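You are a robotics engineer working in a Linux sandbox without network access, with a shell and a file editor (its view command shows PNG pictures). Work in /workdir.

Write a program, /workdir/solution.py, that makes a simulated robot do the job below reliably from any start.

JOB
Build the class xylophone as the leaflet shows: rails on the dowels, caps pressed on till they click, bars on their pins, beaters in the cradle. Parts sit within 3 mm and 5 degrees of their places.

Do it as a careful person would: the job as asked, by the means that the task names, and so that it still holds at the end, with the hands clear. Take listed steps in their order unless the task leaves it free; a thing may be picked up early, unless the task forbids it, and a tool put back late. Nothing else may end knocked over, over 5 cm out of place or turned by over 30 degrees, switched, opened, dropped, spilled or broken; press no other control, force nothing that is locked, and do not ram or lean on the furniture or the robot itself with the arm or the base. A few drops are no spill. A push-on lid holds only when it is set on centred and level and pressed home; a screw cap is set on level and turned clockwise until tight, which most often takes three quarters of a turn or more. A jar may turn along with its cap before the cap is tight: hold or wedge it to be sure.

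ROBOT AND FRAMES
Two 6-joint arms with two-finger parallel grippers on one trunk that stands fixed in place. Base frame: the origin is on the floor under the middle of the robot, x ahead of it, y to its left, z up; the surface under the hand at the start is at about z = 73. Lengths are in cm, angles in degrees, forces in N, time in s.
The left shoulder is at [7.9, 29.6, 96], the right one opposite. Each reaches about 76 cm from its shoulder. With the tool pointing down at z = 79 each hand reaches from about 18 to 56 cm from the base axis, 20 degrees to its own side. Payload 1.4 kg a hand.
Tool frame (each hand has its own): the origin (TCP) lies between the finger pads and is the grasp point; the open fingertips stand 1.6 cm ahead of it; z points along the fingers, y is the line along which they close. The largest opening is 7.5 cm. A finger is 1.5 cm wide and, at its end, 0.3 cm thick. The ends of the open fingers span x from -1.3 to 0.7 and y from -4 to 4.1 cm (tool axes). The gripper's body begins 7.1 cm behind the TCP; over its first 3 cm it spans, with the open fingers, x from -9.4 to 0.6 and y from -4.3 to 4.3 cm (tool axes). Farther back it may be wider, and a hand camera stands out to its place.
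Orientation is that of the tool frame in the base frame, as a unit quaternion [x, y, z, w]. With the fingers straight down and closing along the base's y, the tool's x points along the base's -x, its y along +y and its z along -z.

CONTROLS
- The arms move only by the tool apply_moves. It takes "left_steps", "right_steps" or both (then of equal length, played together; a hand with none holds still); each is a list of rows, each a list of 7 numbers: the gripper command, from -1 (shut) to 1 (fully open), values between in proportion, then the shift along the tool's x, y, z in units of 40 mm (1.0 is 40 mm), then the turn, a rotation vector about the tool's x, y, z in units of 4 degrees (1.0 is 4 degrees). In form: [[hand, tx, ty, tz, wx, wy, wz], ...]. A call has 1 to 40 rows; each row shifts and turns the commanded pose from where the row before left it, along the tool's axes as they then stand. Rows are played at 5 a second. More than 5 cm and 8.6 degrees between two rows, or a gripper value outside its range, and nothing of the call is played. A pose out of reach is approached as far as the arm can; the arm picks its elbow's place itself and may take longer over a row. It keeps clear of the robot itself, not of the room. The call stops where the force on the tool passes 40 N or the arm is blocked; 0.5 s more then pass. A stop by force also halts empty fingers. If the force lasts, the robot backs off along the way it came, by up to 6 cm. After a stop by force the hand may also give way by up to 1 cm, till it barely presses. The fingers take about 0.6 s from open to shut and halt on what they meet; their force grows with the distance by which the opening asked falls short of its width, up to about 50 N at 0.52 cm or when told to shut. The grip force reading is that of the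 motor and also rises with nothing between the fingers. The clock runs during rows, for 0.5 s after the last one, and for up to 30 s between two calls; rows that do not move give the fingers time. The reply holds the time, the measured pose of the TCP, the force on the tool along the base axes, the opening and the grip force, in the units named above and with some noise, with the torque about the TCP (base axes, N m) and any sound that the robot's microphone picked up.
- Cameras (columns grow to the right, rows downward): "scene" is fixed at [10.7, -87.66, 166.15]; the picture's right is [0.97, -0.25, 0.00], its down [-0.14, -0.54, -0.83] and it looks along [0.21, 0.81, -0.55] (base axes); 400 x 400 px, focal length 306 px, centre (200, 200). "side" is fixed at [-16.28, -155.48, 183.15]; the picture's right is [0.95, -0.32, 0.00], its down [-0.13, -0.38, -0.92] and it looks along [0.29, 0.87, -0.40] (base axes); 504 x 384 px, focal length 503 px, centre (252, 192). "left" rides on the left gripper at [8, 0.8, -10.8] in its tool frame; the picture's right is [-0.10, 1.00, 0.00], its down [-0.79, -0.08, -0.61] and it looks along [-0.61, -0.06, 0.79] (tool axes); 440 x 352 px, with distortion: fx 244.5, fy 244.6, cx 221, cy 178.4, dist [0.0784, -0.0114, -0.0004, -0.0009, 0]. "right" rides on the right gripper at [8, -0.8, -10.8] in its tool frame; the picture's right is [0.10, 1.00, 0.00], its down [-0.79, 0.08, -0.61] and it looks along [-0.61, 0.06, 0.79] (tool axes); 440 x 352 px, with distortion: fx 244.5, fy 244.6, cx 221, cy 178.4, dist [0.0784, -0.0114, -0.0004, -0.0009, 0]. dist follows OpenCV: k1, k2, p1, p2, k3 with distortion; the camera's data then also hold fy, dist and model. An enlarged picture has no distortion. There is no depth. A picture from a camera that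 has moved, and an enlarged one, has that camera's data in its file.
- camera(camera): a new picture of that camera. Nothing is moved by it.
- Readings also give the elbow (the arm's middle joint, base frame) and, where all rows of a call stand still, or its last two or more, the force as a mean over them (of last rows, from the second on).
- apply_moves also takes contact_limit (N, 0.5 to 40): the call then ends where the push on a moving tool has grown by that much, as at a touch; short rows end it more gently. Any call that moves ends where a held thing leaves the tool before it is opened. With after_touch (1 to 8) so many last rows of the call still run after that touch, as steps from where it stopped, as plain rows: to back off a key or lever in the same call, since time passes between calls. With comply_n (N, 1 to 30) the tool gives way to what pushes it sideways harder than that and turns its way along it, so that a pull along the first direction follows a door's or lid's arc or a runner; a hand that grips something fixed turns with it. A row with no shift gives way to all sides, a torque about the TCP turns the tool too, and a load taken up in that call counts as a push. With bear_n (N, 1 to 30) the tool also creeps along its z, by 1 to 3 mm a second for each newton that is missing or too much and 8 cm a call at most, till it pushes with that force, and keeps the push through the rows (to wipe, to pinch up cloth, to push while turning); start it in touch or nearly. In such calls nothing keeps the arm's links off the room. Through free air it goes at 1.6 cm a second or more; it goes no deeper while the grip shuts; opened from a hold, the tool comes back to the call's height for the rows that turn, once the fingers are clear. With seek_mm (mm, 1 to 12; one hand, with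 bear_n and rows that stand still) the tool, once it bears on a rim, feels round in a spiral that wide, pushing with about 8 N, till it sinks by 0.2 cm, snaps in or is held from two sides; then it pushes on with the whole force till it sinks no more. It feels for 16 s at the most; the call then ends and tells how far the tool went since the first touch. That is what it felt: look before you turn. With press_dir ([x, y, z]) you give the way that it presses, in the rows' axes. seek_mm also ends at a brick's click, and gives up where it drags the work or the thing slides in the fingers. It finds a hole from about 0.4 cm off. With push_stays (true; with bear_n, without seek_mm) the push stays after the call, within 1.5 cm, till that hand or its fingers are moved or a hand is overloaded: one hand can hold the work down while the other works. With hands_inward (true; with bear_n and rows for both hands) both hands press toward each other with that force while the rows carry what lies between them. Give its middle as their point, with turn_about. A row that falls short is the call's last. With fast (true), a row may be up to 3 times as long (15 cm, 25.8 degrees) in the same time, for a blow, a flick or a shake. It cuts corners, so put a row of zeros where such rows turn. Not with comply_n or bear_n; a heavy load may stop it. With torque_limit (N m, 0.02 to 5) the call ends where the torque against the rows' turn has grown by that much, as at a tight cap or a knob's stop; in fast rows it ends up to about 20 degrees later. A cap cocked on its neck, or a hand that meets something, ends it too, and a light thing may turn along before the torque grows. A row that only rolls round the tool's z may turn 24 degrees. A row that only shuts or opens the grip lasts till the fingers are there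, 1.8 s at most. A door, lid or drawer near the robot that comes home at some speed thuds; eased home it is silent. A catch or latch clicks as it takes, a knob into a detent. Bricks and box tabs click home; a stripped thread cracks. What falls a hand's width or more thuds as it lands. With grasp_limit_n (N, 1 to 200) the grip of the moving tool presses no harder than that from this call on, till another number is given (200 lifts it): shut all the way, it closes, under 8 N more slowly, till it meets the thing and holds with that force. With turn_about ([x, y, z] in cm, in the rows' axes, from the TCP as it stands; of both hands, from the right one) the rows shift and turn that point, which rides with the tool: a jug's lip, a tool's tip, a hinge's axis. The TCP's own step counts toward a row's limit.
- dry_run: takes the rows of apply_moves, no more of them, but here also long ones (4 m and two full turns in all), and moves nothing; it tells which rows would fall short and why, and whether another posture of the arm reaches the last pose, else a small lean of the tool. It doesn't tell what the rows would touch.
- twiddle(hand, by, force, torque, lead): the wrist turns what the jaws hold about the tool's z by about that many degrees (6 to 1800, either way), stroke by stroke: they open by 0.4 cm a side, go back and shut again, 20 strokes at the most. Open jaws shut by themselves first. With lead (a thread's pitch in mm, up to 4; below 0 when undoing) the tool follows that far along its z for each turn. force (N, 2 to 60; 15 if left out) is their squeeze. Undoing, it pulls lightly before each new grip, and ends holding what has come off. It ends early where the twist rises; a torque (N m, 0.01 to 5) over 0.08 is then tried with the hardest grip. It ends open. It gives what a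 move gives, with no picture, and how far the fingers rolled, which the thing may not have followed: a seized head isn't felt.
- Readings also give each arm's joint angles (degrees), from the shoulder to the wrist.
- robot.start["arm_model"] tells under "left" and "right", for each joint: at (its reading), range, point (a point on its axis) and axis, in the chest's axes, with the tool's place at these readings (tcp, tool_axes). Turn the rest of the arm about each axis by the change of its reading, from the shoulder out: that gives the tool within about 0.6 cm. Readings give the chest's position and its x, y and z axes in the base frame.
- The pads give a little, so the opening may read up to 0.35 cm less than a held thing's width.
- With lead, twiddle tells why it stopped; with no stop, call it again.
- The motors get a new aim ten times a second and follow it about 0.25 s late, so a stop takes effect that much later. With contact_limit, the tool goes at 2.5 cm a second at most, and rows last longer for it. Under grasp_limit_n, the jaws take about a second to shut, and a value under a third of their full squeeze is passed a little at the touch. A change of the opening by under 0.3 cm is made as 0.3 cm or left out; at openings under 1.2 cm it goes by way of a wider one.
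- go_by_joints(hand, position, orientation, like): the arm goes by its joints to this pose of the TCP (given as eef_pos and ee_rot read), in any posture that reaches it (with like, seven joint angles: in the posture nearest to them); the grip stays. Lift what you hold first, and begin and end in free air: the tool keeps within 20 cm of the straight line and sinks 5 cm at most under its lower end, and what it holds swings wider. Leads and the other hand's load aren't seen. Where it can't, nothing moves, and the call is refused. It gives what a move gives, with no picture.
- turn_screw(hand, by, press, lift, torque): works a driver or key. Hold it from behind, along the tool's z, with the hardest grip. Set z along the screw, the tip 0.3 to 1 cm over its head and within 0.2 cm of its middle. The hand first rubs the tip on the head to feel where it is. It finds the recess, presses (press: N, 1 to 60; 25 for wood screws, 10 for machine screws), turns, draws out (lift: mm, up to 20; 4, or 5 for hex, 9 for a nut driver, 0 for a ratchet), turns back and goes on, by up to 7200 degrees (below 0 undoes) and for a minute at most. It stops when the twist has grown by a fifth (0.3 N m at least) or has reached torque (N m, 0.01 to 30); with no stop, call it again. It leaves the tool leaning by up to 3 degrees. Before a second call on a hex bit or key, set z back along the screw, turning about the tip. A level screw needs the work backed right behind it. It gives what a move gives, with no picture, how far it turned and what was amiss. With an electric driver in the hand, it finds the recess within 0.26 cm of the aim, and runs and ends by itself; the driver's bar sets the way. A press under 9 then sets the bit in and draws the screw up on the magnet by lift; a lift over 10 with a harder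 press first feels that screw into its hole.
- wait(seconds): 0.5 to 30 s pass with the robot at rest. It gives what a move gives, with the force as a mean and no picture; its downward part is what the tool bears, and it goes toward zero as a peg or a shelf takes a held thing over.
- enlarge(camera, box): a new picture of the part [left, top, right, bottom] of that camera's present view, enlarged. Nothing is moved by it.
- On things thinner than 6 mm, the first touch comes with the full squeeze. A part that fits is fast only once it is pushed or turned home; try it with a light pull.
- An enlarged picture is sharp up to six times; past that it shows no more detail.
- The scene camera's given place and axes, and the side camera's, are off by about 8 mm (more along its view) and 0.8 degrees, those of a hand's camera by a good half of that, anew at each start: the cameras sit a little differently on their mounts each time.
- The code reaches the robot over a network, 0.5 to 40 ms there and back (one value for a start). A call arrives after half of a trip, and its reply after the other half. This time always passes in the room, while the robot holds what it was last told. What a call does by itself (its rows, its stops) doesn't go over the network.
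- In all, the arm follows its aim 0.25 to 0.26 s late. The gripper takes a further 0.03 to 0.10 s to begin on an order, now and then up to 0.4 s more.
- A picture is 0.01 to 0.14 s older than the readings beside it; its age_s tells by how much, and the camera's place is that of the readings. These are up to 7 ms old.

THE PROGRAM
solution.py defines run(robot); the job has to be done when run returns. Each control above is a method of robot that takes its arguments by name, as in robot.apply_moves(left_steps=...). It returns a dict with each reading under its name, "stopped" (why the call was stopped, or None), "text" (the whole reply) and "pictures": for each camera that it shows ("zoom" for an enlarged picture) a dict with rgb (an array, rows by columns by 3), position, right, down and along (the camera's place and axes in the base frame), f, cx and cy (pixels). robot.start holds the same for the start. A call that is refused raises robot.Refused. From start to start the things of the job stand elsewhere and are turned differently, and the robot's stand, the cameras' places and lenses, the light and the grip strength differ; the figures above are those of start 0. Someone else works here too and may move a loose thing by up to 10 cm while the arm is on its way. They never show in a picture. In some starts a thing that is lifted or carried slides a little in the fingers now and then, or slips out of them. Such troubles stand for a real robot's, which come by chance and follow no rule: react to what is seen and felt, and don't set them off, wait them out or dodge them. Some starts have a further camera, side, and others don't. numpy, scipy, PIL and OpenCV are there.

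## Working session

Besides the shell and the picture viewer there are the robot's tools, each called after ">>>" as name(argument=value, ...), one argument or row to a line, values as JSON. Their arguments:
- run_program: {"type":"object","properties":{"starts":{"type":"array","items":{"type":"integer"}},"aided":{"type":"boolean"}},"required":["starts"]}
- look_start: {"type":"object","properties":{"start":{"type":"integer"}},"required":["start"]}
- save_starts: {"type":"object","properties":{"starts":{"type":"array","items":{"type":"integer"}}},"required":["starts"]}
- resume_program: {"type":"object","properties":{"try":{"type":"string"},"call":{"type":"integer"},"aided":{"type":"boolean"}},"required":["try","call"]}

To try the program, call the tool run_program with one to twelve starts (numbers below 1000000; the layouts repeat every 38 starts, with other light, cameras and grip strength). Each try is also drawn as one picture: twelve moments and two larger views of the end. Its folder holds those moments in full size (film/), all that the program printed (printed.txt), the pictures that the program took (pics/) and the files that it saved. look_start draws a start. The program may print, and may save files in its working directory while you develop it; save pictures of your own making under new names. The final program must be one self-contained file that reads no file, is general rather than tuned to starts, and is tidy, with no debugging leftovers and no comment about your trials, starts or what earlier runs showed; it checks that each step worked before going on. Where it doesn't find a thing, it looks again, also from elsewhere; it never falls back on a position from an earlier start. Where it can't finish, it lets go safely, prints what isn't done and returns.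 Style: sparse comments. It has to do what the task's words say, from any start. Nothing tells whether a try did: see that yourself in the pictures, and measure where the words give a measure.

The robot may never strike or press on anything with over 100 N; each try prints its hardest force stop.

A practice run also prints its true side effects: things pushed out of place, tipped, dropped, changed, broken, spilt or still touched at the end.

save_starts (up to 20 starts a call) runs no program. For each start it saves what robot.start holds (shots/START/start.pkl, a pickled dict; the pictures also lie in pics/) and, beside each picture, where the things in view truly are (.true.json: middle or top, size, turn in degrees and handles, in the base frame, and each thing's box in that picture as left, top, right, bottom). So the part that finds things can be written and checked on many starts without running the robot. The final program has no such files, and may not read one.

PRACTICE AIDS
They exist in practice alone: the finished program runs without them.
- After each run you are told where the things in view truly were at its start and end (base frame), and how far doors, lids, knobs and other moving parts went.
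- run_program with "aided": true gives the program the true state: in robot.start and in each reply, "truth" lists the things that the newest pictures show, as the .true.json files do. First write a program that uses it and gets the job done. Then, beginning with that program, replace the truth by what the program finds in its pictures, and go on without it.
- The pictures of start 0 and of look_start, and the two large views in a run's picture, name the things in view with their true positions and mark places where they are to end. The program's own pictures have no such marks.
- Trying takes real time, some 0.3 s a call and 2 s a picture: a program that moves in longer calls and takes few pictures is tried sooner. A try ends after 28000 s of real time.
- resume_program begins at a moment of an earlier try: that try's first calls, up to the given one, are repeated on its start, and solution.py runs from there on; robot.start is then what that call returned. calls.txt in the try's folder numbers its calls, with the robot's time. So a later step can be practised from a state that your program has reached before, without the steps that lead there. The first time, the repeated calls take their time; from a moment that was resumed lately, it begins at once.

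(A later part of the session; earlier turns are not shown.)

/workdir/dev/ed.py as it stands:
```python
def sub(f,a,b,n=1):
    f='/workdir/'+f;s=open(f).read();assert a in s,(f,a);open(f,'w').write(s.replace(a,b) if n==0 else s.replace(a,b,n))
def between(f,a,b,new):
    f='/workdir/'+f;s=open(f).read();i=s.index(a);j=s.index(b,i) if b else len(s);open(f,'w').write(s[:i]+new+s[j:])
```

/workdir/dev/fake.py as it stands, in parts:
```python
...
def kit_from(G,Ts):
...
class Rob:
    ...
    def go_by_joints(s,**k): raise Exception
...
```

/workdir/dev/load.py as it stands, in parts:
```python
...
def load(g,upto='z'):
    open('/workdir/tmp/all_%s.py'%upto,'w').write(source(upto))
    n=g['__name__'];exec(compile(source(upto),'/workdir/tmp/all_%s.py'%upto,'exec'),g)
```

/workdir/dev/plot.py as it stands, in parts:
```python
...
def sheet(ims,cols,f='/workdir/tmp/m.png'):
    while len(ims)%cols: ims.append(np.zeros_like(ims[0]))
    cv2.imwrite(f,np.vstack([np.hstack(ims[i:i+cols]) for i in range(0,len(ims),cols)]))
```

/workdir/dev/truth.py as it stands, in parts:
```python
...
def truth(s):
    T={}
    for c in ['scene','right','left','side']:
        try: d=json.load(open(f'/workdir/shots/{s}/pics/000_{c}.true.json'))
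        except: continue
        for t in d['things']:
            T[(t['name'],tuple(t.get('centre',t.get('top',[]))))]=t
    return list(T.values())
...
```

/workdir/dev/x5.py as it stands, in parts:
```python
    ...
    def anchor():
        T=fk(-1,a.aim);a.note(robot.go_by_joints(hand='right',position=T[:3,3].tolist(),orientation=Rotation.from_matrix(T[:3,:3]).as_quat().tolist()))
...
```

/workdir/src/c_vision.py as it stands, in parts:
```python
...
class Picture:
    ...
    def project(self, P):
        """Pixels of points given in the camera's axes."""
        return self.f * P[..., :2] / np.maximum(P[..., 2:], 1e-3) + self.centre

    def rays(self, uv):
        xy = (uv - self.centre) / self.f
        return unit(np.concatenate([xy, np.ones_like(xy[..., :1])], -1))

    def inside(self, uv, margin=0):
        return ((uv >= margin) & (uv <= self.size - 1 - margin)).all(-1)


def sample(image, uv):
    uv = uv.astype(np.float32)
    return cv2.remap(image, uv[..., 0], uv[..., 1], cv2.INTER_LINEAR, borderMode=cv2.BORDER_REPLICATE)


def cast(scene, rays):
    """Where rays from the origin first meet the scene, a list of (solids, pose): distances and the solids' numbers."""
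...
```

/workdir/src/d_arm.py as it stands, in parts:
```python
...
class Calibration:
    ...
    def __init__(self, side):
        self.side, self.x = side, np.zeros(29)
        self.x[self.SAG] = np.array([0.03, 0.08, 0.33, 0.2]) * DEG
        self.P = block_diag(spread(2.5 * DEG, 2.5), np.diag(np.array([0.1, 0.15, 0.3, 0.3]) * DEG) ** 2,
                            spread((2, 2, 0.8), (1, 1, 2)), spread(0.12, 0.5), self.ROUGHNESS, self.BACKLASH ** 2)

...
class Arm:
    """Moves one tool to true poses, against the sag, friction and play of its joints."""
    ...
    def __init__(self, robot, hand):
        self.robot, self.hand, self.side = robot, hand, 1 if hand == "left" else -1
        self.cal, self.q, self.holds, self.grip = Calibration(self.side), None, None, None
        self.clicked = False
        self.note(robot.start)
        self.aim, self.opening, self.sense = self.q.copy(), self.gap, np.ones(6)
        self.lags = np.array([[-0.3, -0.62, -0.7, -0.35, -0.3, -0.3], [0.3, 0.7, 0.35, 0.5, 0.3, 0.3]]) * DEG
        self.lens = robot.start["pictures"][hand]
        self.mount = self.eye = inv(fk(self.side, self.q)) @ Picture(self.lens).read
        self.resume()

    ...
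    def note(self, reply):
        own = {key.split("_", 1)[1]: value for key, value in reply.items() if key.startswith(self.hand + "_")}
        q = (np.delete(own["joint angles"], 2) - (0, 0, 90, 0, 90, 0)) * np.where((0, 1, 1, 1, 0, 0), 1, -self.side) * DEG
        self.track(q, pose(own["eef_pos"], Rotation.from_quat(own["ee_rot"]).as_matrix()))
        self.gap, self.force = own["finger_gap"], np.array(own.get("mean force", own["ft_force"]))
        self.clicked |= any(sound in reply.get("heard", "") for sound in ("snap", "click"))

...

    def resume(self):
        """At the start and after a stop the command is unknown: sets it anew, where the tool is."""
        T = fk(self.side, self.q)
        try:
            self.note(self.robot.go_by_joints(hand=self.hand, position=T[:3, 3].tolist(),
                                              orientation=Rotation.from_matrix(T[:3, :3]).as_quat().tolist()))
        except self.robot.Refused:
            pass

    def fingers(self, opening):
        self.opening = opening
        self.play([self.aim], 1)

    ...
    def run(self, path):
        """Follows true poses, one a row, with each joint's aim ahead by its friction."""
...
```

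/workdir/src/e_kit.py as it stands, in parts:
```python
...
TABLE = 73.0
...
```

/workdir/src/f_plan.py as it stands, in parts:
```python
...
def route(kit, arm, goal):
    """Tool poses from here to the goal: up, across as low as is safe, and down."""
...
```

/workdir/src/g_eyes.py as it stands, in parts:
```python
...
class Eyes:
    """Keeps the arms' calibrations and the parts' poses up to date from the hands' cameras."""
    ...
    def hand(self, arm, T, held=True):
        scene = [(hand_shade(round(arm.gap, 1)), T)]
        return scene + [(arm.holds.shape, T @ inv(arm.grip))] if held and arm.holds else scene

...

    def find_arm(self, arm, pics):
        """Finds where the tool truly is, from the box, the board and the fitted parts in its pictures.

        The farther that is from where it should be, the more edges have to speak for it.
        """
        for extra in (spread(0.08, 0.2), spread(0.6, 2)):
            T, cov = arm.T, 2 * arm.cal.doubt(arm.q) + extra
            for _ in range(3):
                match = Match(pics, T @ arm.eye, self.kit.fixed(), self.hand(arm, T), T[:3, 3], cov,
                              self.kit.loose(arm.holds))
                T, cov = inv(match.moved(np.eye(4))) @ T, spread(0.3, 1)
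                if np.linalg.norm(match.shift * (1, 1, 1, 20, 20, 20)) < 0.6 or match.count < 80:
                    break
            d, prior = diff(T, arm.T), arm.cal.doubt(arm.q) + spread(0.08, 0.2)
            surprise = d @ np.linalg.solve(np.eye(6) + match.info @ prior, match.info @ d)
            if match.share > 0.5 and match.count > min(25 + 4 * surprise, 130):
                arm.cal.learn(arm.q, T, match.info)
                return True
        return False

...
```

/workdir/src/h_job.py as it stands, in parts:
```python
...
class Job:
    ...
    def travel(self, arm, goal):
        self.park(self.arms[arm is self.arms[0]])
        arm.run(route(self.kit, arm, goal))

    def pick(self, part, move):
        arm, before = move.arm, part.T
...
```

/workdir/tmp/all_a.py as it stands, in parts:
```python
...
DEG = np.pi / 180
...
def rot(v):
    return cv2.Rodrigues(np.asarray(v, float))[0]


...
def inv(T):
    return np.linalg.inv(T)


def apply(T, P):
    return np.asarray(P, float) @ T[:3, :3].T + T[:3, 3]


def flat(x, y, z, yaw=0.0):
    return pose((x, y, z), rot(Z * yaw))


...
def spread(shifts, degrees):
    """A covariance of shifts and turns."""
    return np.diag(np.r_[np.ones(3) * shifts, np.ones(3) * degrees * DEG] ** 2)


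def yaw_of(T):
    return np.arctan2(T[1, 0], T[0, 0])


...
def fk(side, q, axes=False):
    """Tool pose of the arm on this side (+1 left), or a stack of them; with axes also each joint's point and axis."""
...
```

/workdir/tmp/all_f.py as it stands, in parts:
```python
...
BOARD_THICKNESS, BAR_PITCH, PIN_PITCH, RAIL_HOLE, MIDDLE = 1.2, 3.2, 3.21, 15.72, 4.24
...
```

```bash
cd /workdir/dev; python3 - <<'E'
from ed import *
between('src/d_arm.py','    def resume(self):','    def fingers','''    def anchor(self):
        """Rows only add to the robot's command, so this sets it outright to the present aim."""
        T = fk(self.side, self.aim)
        try:
            self.note(self.robot.go_by_joints(hand=self.hand, position=T[:3, 3].tolist(), like=self.angles,
                                              orientation=Rotation.from_matrix(T[:3, :3]).as_quat().tolist()))
        except self.robot.Refused:
            pass

''')
sub('src/d_arm.py','self.resume()','self.anchor()',0)
sub('src/d_arm.py','''        q = (np.delete(own["joint angles"], 2)''','''        self.angles = list(own["joint angles"])
        q = (np.delete(self.angles, 2)''')
sub('src/d_arm.py','spread((2, 2, 0.8), (1, 1, 2))','spread((3, 3, 0.8), (1, 1, 3))')
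sub('src/h_job.py','''        arm.run(route(self.kit, arm, goal))
''','''        arm.run(route(self.kit, arm, goal))
        arm.anchor()
''')
open('/workdir/src/c_vision.py','a').write('''

def render(pic, camera, scene):
    """For each pixel, coarsely, the number of the scene's solid that it shows (-1 for none); and the solids."""
    v, u = np.mgrid[1.5:pic.size[1]:4, 1.5:pic.size[0]:4]
    _, which = cast([(solids, inv(camera) @ T) for solids, T in scene], pic.rays(np.c_[u.ravel(), v.ravel()]))
    which = cv2.resize(which.reshape(u.shape).astype(np.int16), tuple(pic.size), interpolation=cv2.INTER_NEAREST)
    return which, [s for solids, _ in scene for s in solids]
''')
sub('src/g_eyes.py','    def find_arm','''    def find_box(self, arm, pic):
        """Roughly where this arm's readings put the box, from the brown in a view from above; None if not seen."""
        camera = arm.T @ arm.eye
        x, y = np.mgrid[10:90:0.5, -60:60:0.5]
        P = apply(inv(camera), np.dstack([x, y, np.full_like(x, TABLE + 3.5)]))
        uv, free = pic.project(P), render(pic, camera, self.hand(arm, arm.T))[0] < 0
        seen = pic.inside(uv) & (P[..., 2] > 5) & (sample(ndimage.minimum_filter(free, 15).astype(np.float32), uv) > 0.5)
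        light, red, yellow = np.moveaxis(sample(pic.tones, uv), -1, 0)
        bright = seen & (light >= np.percentile(light[seen], 70))
        light, red, yellow = (a - np.median(a[bright]) for a in (light, red, yellow))
        brown = (light < -0.3) & (red > 0.12) & (red < 0.75) & (yellow > 0)
        evidence = np.where(brown, 1, np.where(light < -0.3, -0.3, -1)).astype(np.float32) * seen
        best, grid = (150, None), np.dstack([*np.mgrid[-22:22.1:0.5, -22:22.1:0.5], np.zeros((89, 89))])
        for yaw in np.arange(-30, 31, 5) * DEG:
            outside = (np.abs(grid @ rot(Z * yaw))[..., :2] - (10.8, 16.75)).max(-1)
            kernel = np.where(outside < 0, 1, -0.7 * (outside < 2.5)).astype(np.float32)
            score = cv2.filter2D(evidence, -1, kernel, borderType=cv2.BORDER_CONSTANT) / 4 - 60 * abs(yaw)
            k = np.unravel_index(score.argmax(), score.shape)
            if score[k] > best[0]:
                best = score[k], flat(x[k], y[k], TABLE + BOARD_THICKNESS, yaw)
        self.dbg = evidence, best[0]
        return best[1]

    def find_arm''')
E
cd ..; cat > dev/t30.py <<'E'
from fake import *
load(globals(),'g')
np.set_printoptions(precision=1,suppress=True,linewidth=200)
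ims=[]
for k in range(38):
    r=Rob(k);kit=kit_from(globals(),truth(k));e=Eyes(kit);out=[]
    for h in ('left','right'):
        a=Arm(r,h);d=r.start['pictures'][h];K=np.array([[d['f'],0,d['cx']-.5],[0,d['fy'],d['cy']-.5],[0,0,1]])
        pic=Picture(dict(d,rgb=cv2.undistort(d['rgb'],K,d['dist'])));T=e.find_box(a,pic)
        out.append('%s %4.0f %s'%(a.T[:2,3]-kit.T[:2,3],e.dbg[1],None if T is None else np.r_[T[:2,3]-kit.T[:2,3],yaw_of(T)/DEG]))
        if k<12: ims.append(np.hstack([cv2.resize(pic.rgb[:,:,::-1],(200,160)),np.dstack([((e.dbg[0]+1)*127).astype(np.uint8)]*3)]))
    print(k,' | '.join(out))
from plot import sheet;sheet(ims,4)
E
timeout 200 python3 dev/t30.py
```

```text
0 [-11.8  24.1]  567 [1.1 0.  5. ] | [-18.4  -8.3]  596 [-2.4 -1.5  0. ]
1 [-26.8  55.8]  150 None | [-24.5  -4.6]  527 [-0.9  0.   0. ]
2 [-19.   19.3]  443 [ 0.1 -1.   0. ] | [-23.  -11.1]  388 [-1.4  0.5 -5. ]
3 [-13.6  19.5]  652 [-2.9  0.5  0. ] | [-13.2  -6.8]  535 [1.1 1.5 0. ]
4 [-16.8  14.4]  585 [-1.4  2.   0. ] | [-9.9 -8.7]  609 [0.6 1.  0. ]
5 [-14.4  22.3]  553 [0.1 0.  5. ] | [-17.3  -9.8]  546 [-1.9 -1.   0. ]
6 [-11.2  17.9]  656 [-0.4  0.5  0. ] | [-17.1  -8. ]  538 [-1.9  1.   0. ]
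7 [-27.   51.1]  177 [-1.4 -0.5  0. ] | [-20.1 -13.5]  520 [-4.4 -0.5  5. ]
8 [-14.7  17.1]  562 [-0.4 -1.   0. ] | [-17.3  -5.2]  511 [-0.4  0.5  0. ]
9 [-18.2  19.2]  481 [-0.9  1.   0. ] | [-14.2 -12.7]  557 [ 0.6 -2.  -5. ]
10 [-4.2 20.2]  561 [ 2.6 -0.5 10. ] | [ -8.1 -11.4]  689 [-0.4  1.5  0. ]
11 [-18.1  13.4]  539 [-0.9  0.5  0. ] | [-18.8 -13.1]  531 [-2.9  0.5  5. ]
12 [-11.8  24.1]  441 [1.1 0.  5. ] | [-12.1  -9.2]  572 [0.6 0.5 0. ]
13 [-17.2  15.8]  488 [-0.4 -1.5  5. ] | [-13.3 -13.7]  654 [-1.4  0.   5. ]
14 [-22.1  15.4]  420 [-2.9 -0.5 -5. ] | [-23.1  -6.7]  395 [-1.4 -0.5 -5. ]
15 [-17.8  18.4]  504 [-1.9 -0.5 -5. ] | [-17.7  -5.5]  496 [-1.9 -2.  -5. ]
16 [-26.2  54.8]  150 None | [-29.6 -37.2]  150 None
17 [-19.2  55.9]  150 None | [-20.7 -11.3]  467 [-1.9  1.5  0. ]
18 [-18.7  19.7]  446 [-0.9 -1.5  0. ] | [-18.5  -7.1]  506 [-1.9 -2.5  0. ]
19 [-26.2  55.1]  150 None | [-29.8 -36.7]  271 [-5.9 -6.   5. ]
20 [-9.8 20.7]  565 [-0.4  0.5  0. ] | [-12.3  -8.4]  596 [-2.9 -2.5  5. ]
21 [-16.8  19.5]  510 [-0.9  1.5  0. ] | [-13.   -8.2]  678 [-2.4  1.   5. ]
22 [-17.7  17.9]  509 [-1.9  0.   0. ] | [-18.1  -6.3]  579 [-3.9  1.5  5. ]
23 [-17.5  21.7]  525 [-2.4  1.5  0. ] | [-16.6 -11.5]  536 [0.1 1.5 0. ]Traceback (most recent call last):
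  File "/workdir/dev/t30.py", line 6, in <module>
    r=Rob(k);kit=kit_from(globals(),truth(k));e=Eyes(kit);out=[]
                 ~~~~~~~~^^^^^^^^^^^^^^^^^^^^
  File "/workdir/dev/fake.py", line 9, in kit_from
    n,c,yaw=t['name'],t['centre'],t['yaw']*DEG
                                  ~^^^^^^^
KeyError: 'yaw'
```

View /workdir/tmp/m.png

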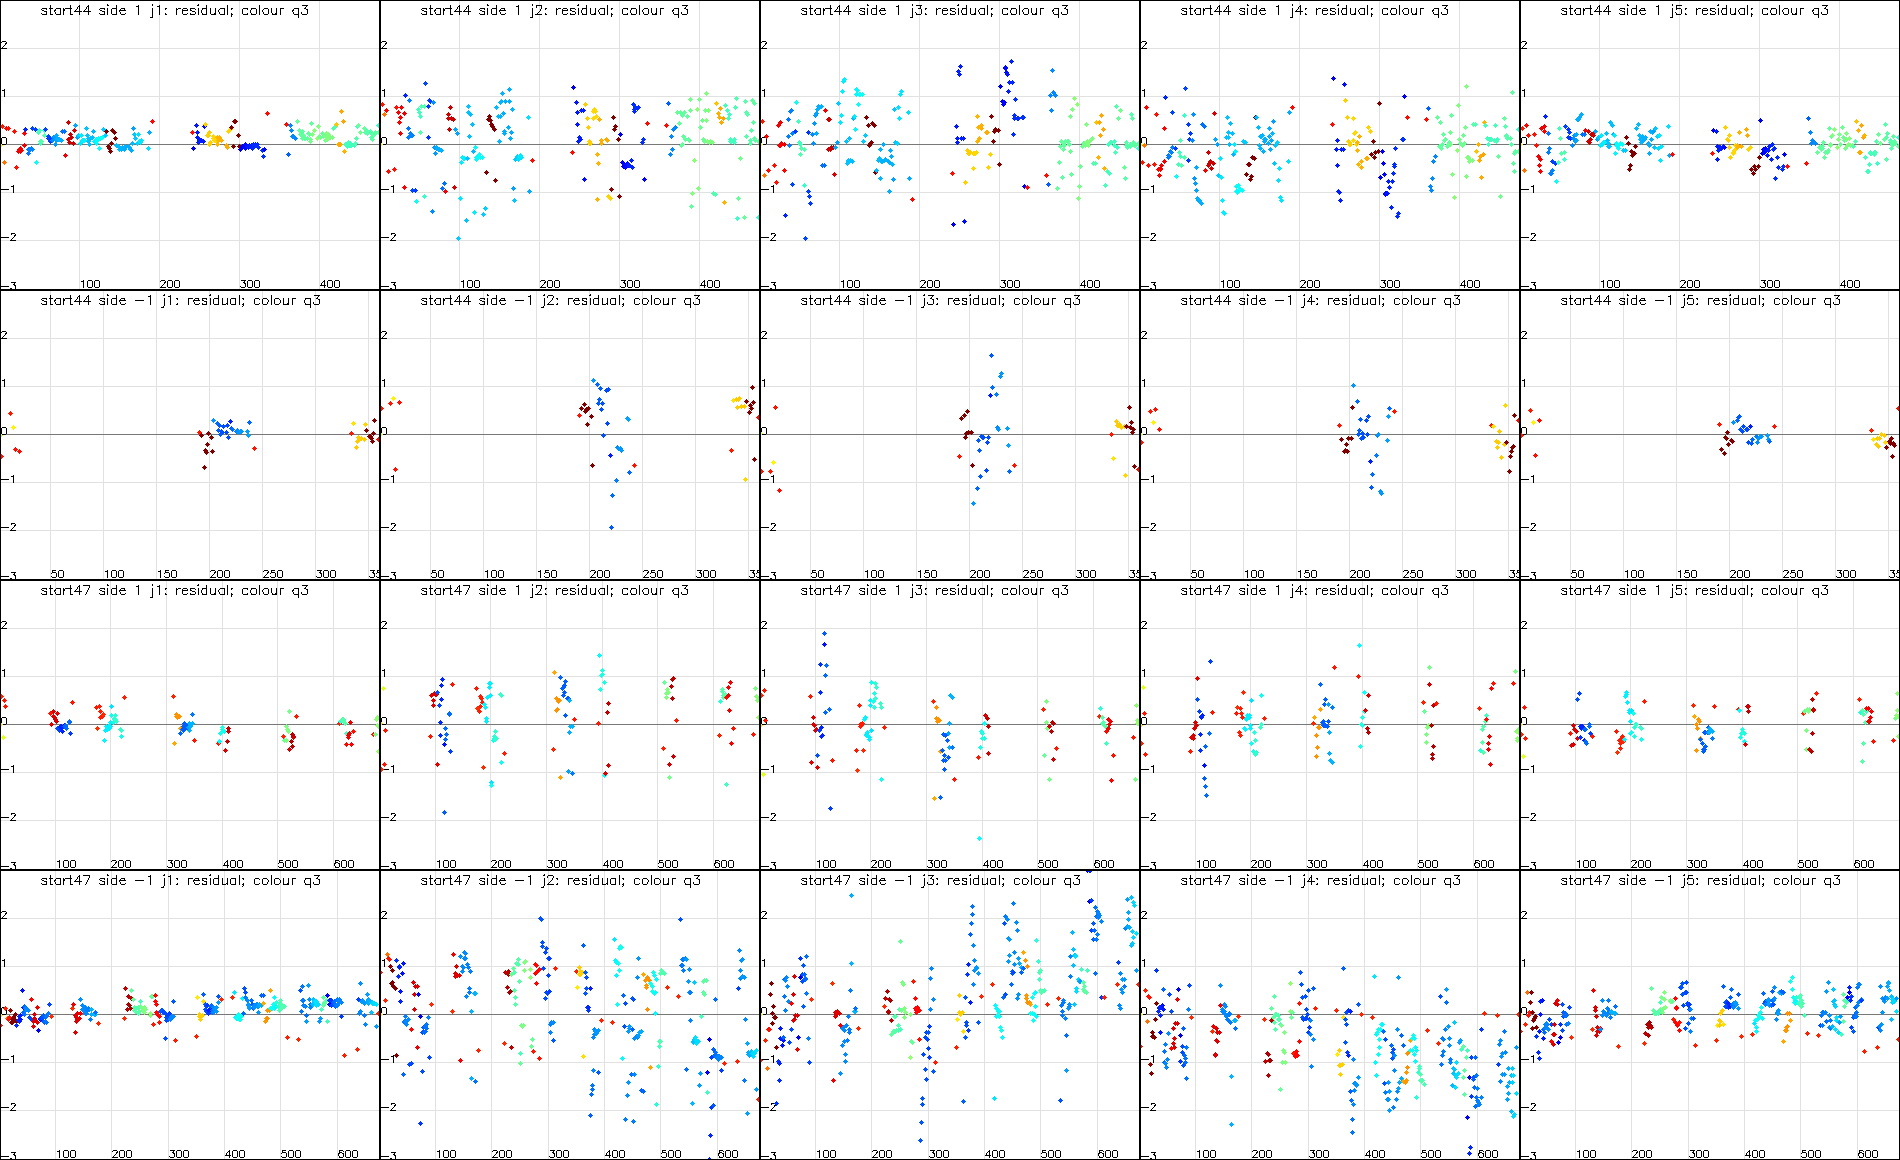

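```bash
cd /workdir; ls; wc -l src/*.py; cat src/a_kin.py src/b_model.py
```

```text
dev
pics
runs
shots
solution.py
src
start0
tmp
  151 src/a_kin.py
  127 src/b_model.py
  210 src/c_vision.py
  214 src/d_arm.py
  138 src/e_kit.py
  112 src/f_plan.py
  109 src/g_eyes.py
  120 src/h_job.py
 1181 total
"""Builds the class xylophone: rails, caps, bars, beaters. Lengths in cm, angles in radians."""
import functools
import itertools
from collections import namedtuple

import cv2
import numpy as np
from scipy import ndimage
from scipy.linalg import block_diag
from scipy.spatial import ConvexHull, cKDTree
from scipy.spatial.transform import Rotation

DEG = np.pi / 180
X, Y, Z = np.eye(3)


# ---------------------------------------------------------------- poses

def rot(v):
    return cv2.Rodrigues(np.asarray(v, float))[0]


def rotvec(R):
    return Rotation.from_matrix(R[:3, :3]).as_rotvec()


def pose(p=(0, 0, 0), R=None):
    T = np.eye(4)
    T[:3, 3] = p
    if R is not None:
        T[:3, :3] = R
    return T


def inv(T):
    return np.linalg.inv(T)


def apply(T, P):
    return np.asarray(P, float) @ T[:3, :3].T + T[:3, 3]


def flat(x, y, z, yaw=0.0):
    return pose((x, y, z), rot(Z * yaw))


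def shifted(T, d):
    return pose(T[:3, 3] + d, T[:3, :3])


def nudged(T, d):
    """T shifted by d[:3] and turned about its own origin by d[3:], both in the outer axes."""
    return pose(T[:3, 3] + d[:3], rot(d[3:]) @ T[:3, :3])


def diff(A, B):
    """The d with nudged(B, d) == A."""
    return np.r_[A[:3, 3] - B[:3, 3], rotvec(A[:3, :3] @ B[:3, :3].T)]


def straight(A, B, pace=1.5):
    """Poses from A to B, without A."""
    d = diff(B, A)
    n = int(np.ceil(max(np.linalg.norm(d[:3]) / pace, np.linalg.norm(d[3:]) / (5 * DEG)) - 1e-6))
    return [nudged(A, d * (i + 1) / n) for i in range(n)]


def spread(shifts, degrees):
    """A covariance of shifts and turns."""
    return np.diag(np.r_[np.ones(3) * shifts, np.ones(3) * degrees * DEG] ** 2)


def yaw_of(T):
    return np.arctan2(T[1, 0], T[0, 0])


def wrap(a, period=2 * np.pi):
    return (a + period / 2) % period - period / 2


def unit(v):
    return v / np.maximum(np.linalg.norm(v, axis=-1, keepdims=True), 1e-12)


def tool(p, yaw=0.0, pitch=0.0):
    """Fingers down, leaning ahead by pitch, the whole turned by yaw; they close level."""
    return pose(p, rot(Z * yaw) @ rot(-Y * pitch) @ np.diag([-1.0, 1, -1]))


# ---------------------------------------------------------------- arm kinematics

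UPPER, FORE, BEND, WRIST = 26.4, np.hypot(24.5, 6), np.arctan2(6, 24.5), 7.4
TCP = np.array([4.4, 0, 16.63])
Q_LOW = np.array([-148, -88, -64, -88, -88, -118]) * DEG
Q_HIGH = np.array([148, 118, 69, 88, 88, 118]) * DEG
AXES = np.array([Z, Y, Y, Y, -Z, X])
LINKS = np.array([(2, 0, 0), (0, 0, UPPER), (24.5, 0, 6), (WRIST, 0, 0), (0, 0, 0), (TCP[2], 0, -TCP[0])])


def fk(side, q, axes=False):
    """Tool pose of the arm on this side (+1 left), or a stack of them; with axes also each joint's point and axis."""
    p, R, points, dirs = np.array([6.0, 30.0 * side, 96.0]), np.eye(3), [], []
    for angle, axis, link in zip(np.moveaxis(q, -1, 0)[..., None, None], AXES, LINKS):
        points.append(p)
        dirs.append(R @ axis)
        along = np.outer(axis, axis)
        R = R @ (along + np.cos(angle) * (np.eye(3) - along) + np.sin(angle) * np.cross(np.eye(3), axis))
        p = p + R @ link
    T = np.zeros(q.shape[:-1] + (4, 4))
    T[..., :3, :3], T[..., :3, 3], T[..., 3, 3] = R @ np.array([Z, Y, -X]), p, 1
    return (T, np.array(points), np.array(dirs)) if axes else T


def jacobian(side, q):
    T, points, dirs = fk(side, q, True)
    return np.vstack([np.cross(dirs, T[:3, 3] - points).T, dirs.T])


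def ik(side, T):
    """Joint angles for a tool pose, or a stack of them; beyond the arm's length the elbow comes out straight."""
    R = T[..., :3, :3]
    x, y, z = np.moveaxis(T[..., :3, 3] - R @ TCP - (6, 30 * side, 96), -1, 0)
    swing = np.arctan2(y, x)
    R, c, s = np.moveaxis(R, (-2, -1), (0, 1)), np.cos(swing), np.sin(swing)
    out, across, up = c * R[0] + s * R[1], c * R[1] - s * R[0], R[2]
    dip, turn = np.arctan2(-up[2], out[2]), -np.arcsin(np.clip(across[2], -1, 1))
    c, s = np.cos(dip), np.sin(dip)
    roll = np.arctan2(s * out[1] + c * up[1], np.sin(turn) * (c * out[1] - s * up[1]) + np.cos(turn) * across[1])
    r, h = np.hypot(x, y) - 2 - WRIST * c, z + WRIST * s
    bend = np.arccos(np.clip((r * r + h * h - UPPER ** 2 - FORE ** 2) / (2 * UPPER * FORE), -1, 1))
    shoulder = np.arctan2(r, h) - np.arctan2(FORE * np.sin(bend), UPPER + FORE * np.cos(bend))
    elbow = bend - np.pi / 2 + BEND
    return np.stack([swing, shoulder, elbow, dip - shoulder - elbow, turn, roll], -1)


def gravity(q):
    """Roughly what the arm's weight does at joints 2 to 5."""
    upper, fore, dip = np.moveaxis(np.cumsum(q[..., 1:4], -1), -1, 0)
    wrist = (1.1 + 0.7 * np.cos(q[..., 4])) * np.cos(dip)
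    elbow = wrist + 4.9 * np.cos(fore) + 1.2 * np.sin(fore)
    return np.stack([elbow + 8.4 * np.sin(upper), elbow, wrist, -0.7 * np.sin(dip) * np.sin(q[..., 4])], -1)


def slack(side, q):
    """How far (radians) the arm stays from its joints' ends and from the plate it stands on; below 0 out of reach."""
    points = np.array([(8, 0.8 * side, -10.8), (0.6, 2.2, 0.8), (0.6, -2.2, 0.8), (1, 6, -8.6), (1, -6, -8.6),
                       (-9, 4.7, -8), (-9, -4.7, -8)])
    front, top = np.array([(19.2, 87.2)] + [(17.9, 87)] * 2 + [(15.5, 91)] * 2 + [(18.7, 90.4)] * 2).T
    x, y, z = np.moveaxis(fk(side, q)[..., :3, :] @ np.c_[points, np.ones(7)].T, -2, 0)
    room = np.minimum(np.maximum(x - front, z - top).min(-1), np.hypot(x[..., 0] - 6, y[..., 0] - 30 * side) - 10.7)
    return np.minimum(np.minimum(q - Q_LOW, Q_HIGH - q).min(-1), room / 7)


# ---------------------------------------------------------------- the kit's shapes
# Each part's origin is the middle of its underside. The box's x runs from its cradle to its far wall.

BARS = ("red", "orange", "yellow", "green", "teal", "blue", "purple", "pink")
COLOURS = dict(
    wood=(228, 203, 152), box=(94, 56, 17), table=(152, 157, 152), felt=(161, 25, 29), brass=(175, 135, 80),
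    black=(33, 28, 19), red=(200, 42, 27), orange=(248, 140, 40), yellow=(220, 180, 17), green=(52, 168, 84),
    teal=(22, 148, 144), blue=(42, 108, 205), purple=(102, 58, 156), pink=(250, 135, 178), hand=(38, 30, 17))


class Solid:
    """A convex solid: its planes, and points along its edges with the two faces that meet there."""

    def __init__(self, corners, colour, shade=1.0):
        corners = np.asarray(corners, float)
        hull = ConvexHull(corners)
        _, first, face = np.unique(hull.equations.round(4) + 0.0, axis=0, return_index=True, return_inverse=True)
        self.planes, face = hull.equations[first], face.ravel()
        self.corners, self.colour, self.rgb = corners, colour, shade * np.array(COLOURS[colour], float)
        self.low, self.high = corners.min(0), corners.max(0)
        self.middle = (self.low + self.high) / 2
        self.radius = np.linalg.norm(corners - self.middle, axis=1).max()
        rows = []
        for i, k in itertools.product(range(len(face)), range(3)):
            j = hull.neighbors[i, k]
            if j > i and face[j] != face[i]:
                a, b = corners[np.delete(hull.simplices[i], k)]
                length = np.linalg.norm(b - a)
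                n = int(np.ceil(length / 0.12))
                along = a + (np.arange(n)[:, None] + 0.5) / n * (b - a)
                rest = np.r_[(b - a) / n, self.planes[face[i], :3], self.planes[face[j], :3]]
                rows.append(np.c_[along, np.tile(rest, (n, 1))])
        self.edges = np.vstack(rows).reshape(-1, 4, 3)


def block(xs, ys, zs, colour):
    return Solid(list(itertools.product(xs, ys, zs)), colour)


def turned(x, y, profile, colour, shade=1.0, sides=16):
    """A solid of revolution about an upright axis; profile lists (radius, z)."""
    a = np.arange(sides) * 2 * np.pi / sides
    return Solid(np.vstack([np.c_[x + r * np.cos(a), y + r * np.sin(a), z + 0 * a] for r, z in profile]), colour, shade)


def hole(x, y, z, radius, colour):
    return turned(x, y, [(radius, z - 0.01), (radius, z + 0.004)], colour, 0.35)


def lengthwise(profile, colour):
    return Solid(turned(0, 0, profile, colour).corners[:, [2, 0, 1]], colour)


WALL_TOP, DOWEL_TOP, RAIL_TOP, FELT_TOP, PIN_TOP, BAR_TOP, CAP_TOP = 4.0, 6.2, 1.15, 1.42, 3.07, 1.1, 1.6
BOARD_THICKNESS, BAR_PITCH, PIN_PITCH, RAIL_HOLE, MIDDLE = 1.2, 3.2, 3.21, 15.72, 4.24
DOWELS = [(MIDDLE + row * (4.015 + end * 0.972), end * 15.695) for row in (1, -1) for end in (1, -1)]
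NOTCHES, CRADLE_AXIS = (-5.98, -9.18), 2.65


def box_shape():
    solids = [block((-10.8, 10.8), (-16.75, 16.75), (0, 0.75), "box")]
    solids += [block(xs, (-14.7, 14.7), (0.75, WALL_TOP), "box") for xs in ((-2.35, -1.85), (10.3, 10.8))]
    solids += [turned(x, y, [(0.4, WALL_TOP), (0.4, 6.0), (0.27, DOWEL_TOP)], "wood") for x, y in DOWELS]
    for end in (1, -1):
        solids.append(block((-2.35, 10.8), (14.7 * end, 16.75 * end), (0.75, WALL_TOP), "box"))
        ys = (7.1 * end, 7.9 * end)
        solids.append(block((-10.68, -4.48), ys, (0.75, 2.1), "box"))
        for a, b, c, d in ((-10.68, -10.68, -10.08, -9.88), (-8.48, -8.28, -6.88, -6.68), (-5.28, -5.08, -4.48, -4.48)):
            profile = ((a, 2.1), (a, 2.7), (b, 3.1), (c, 3.1), (d, 2.7), (d, 2.1))
            solids.append(Solid([(x, y, z) for x, z in profile for y in ys], "box"))
    return solids


def board_shape():
    solids = [block((-20.8, 12.2), (-42.5, 42.5), (-BOARD_THICKNESS, 0), "wood")]
    for i, j in itertools.product((1, -1), repeat=2):
        solids += [block((7.1 * i, 7.9 * i), (y * j, (y + 0.6) * j), (0, 2.4), "wood") for y in (38.9, 40.9)]
        solids.append(block((7.1 * i, 7.9 * i), (39.5 * j, 40.9 * j), (0, 1.35), "wood"))
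    return solids


def rail_shape():
    solids = [block((-16.75, 16.75), (-0.9, 0.9), (0, RAIL_TOP), "wood"),
              block((-12.98, 12.98), (-0.57, 0.57), (RAIL_TOP, FELT_TOP), "felt")]
    solids += [hole(end * RAIL_HOLE, 0, RAIL_TOP, 0.47, "wood") for end in (1, -1)]
    pin = [(0.19, FELT_TOP), (0.19, 2.75), (0.1, PIN_TOP)]
    return solids + [turned((i - 3.5) * PIN_PITCH, 0, pin, "brass", sides=12) for i in range(8)]


def bar_length(i):
    return 17 - 5 * i / 7


def bar_shape(i):
    half = bar_length(i) / 2
    return [block((-half, half), (-1.24, 1.24), (0, BAR_TOP), BARS[i])] + [
        hole(end * 0.553 * half, 0, z, 0.3, BARS[i]) for end in (1, -1) for z in (BAR_TOP, 0.006)]


def cap_shape():
    return [turned(0, 0, [(0.78, 0), (0.78, 1.28), (0.52, CAP_TOP)], "black", sides=24)]


def beater_shape():
    ball = [(1.2 * np.sin(a), 9.9 - 1.2 * np.cos(a)) for a in np.linspace(0.3, np.pi - 0.15, 10)]
    return [lengthwise([(0.55, -9.4), (0.55, 9.0)], "wood"), lengthwise(ball, "red")]


def fingertips(gap):
    """The two finger ends, in the tool's axes."""
    corners = np.array([(0.58, 0, 1.6), (0.58, 0.27, 1.6), (-0.62, 0, 1.6), (-0.62, 0.1, 1.6),
                        (0.56, 0, -1.1), (0.56, 0.77, -1.1), (-2.65, 0, -1.1), (-2.65, 0.1, -1.1)])
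    return [Solid((corners + (0, gap / 2, 0)) * (1, side, 1), "black") for side in (1, -1)]


@functools.lru_cache
def hand_shade(gap, tips=True):
    """What the hand hides from its camera, with a margin."""
    solids = [block((-9.4, 1.0), (-7, 7), (-12, -5.4), "hand")]
    for side in (1, -1):
        sections = [(-1.0, 0.65, -2.7, 0.87), (-7.0, 0.85, -7.0, 3.5)]
        for a, b in ([(1.7, 0.68, -0.72, 0.37), sections[0]], sections)[not tips:]:
            solids.append(Solid([(x, side * (gap / 2 + y), z) for z, near, far, thick in (a, b)
                                 for x in (near, far) for y in (-0.08, thick)], "hand"))
    return solids
```

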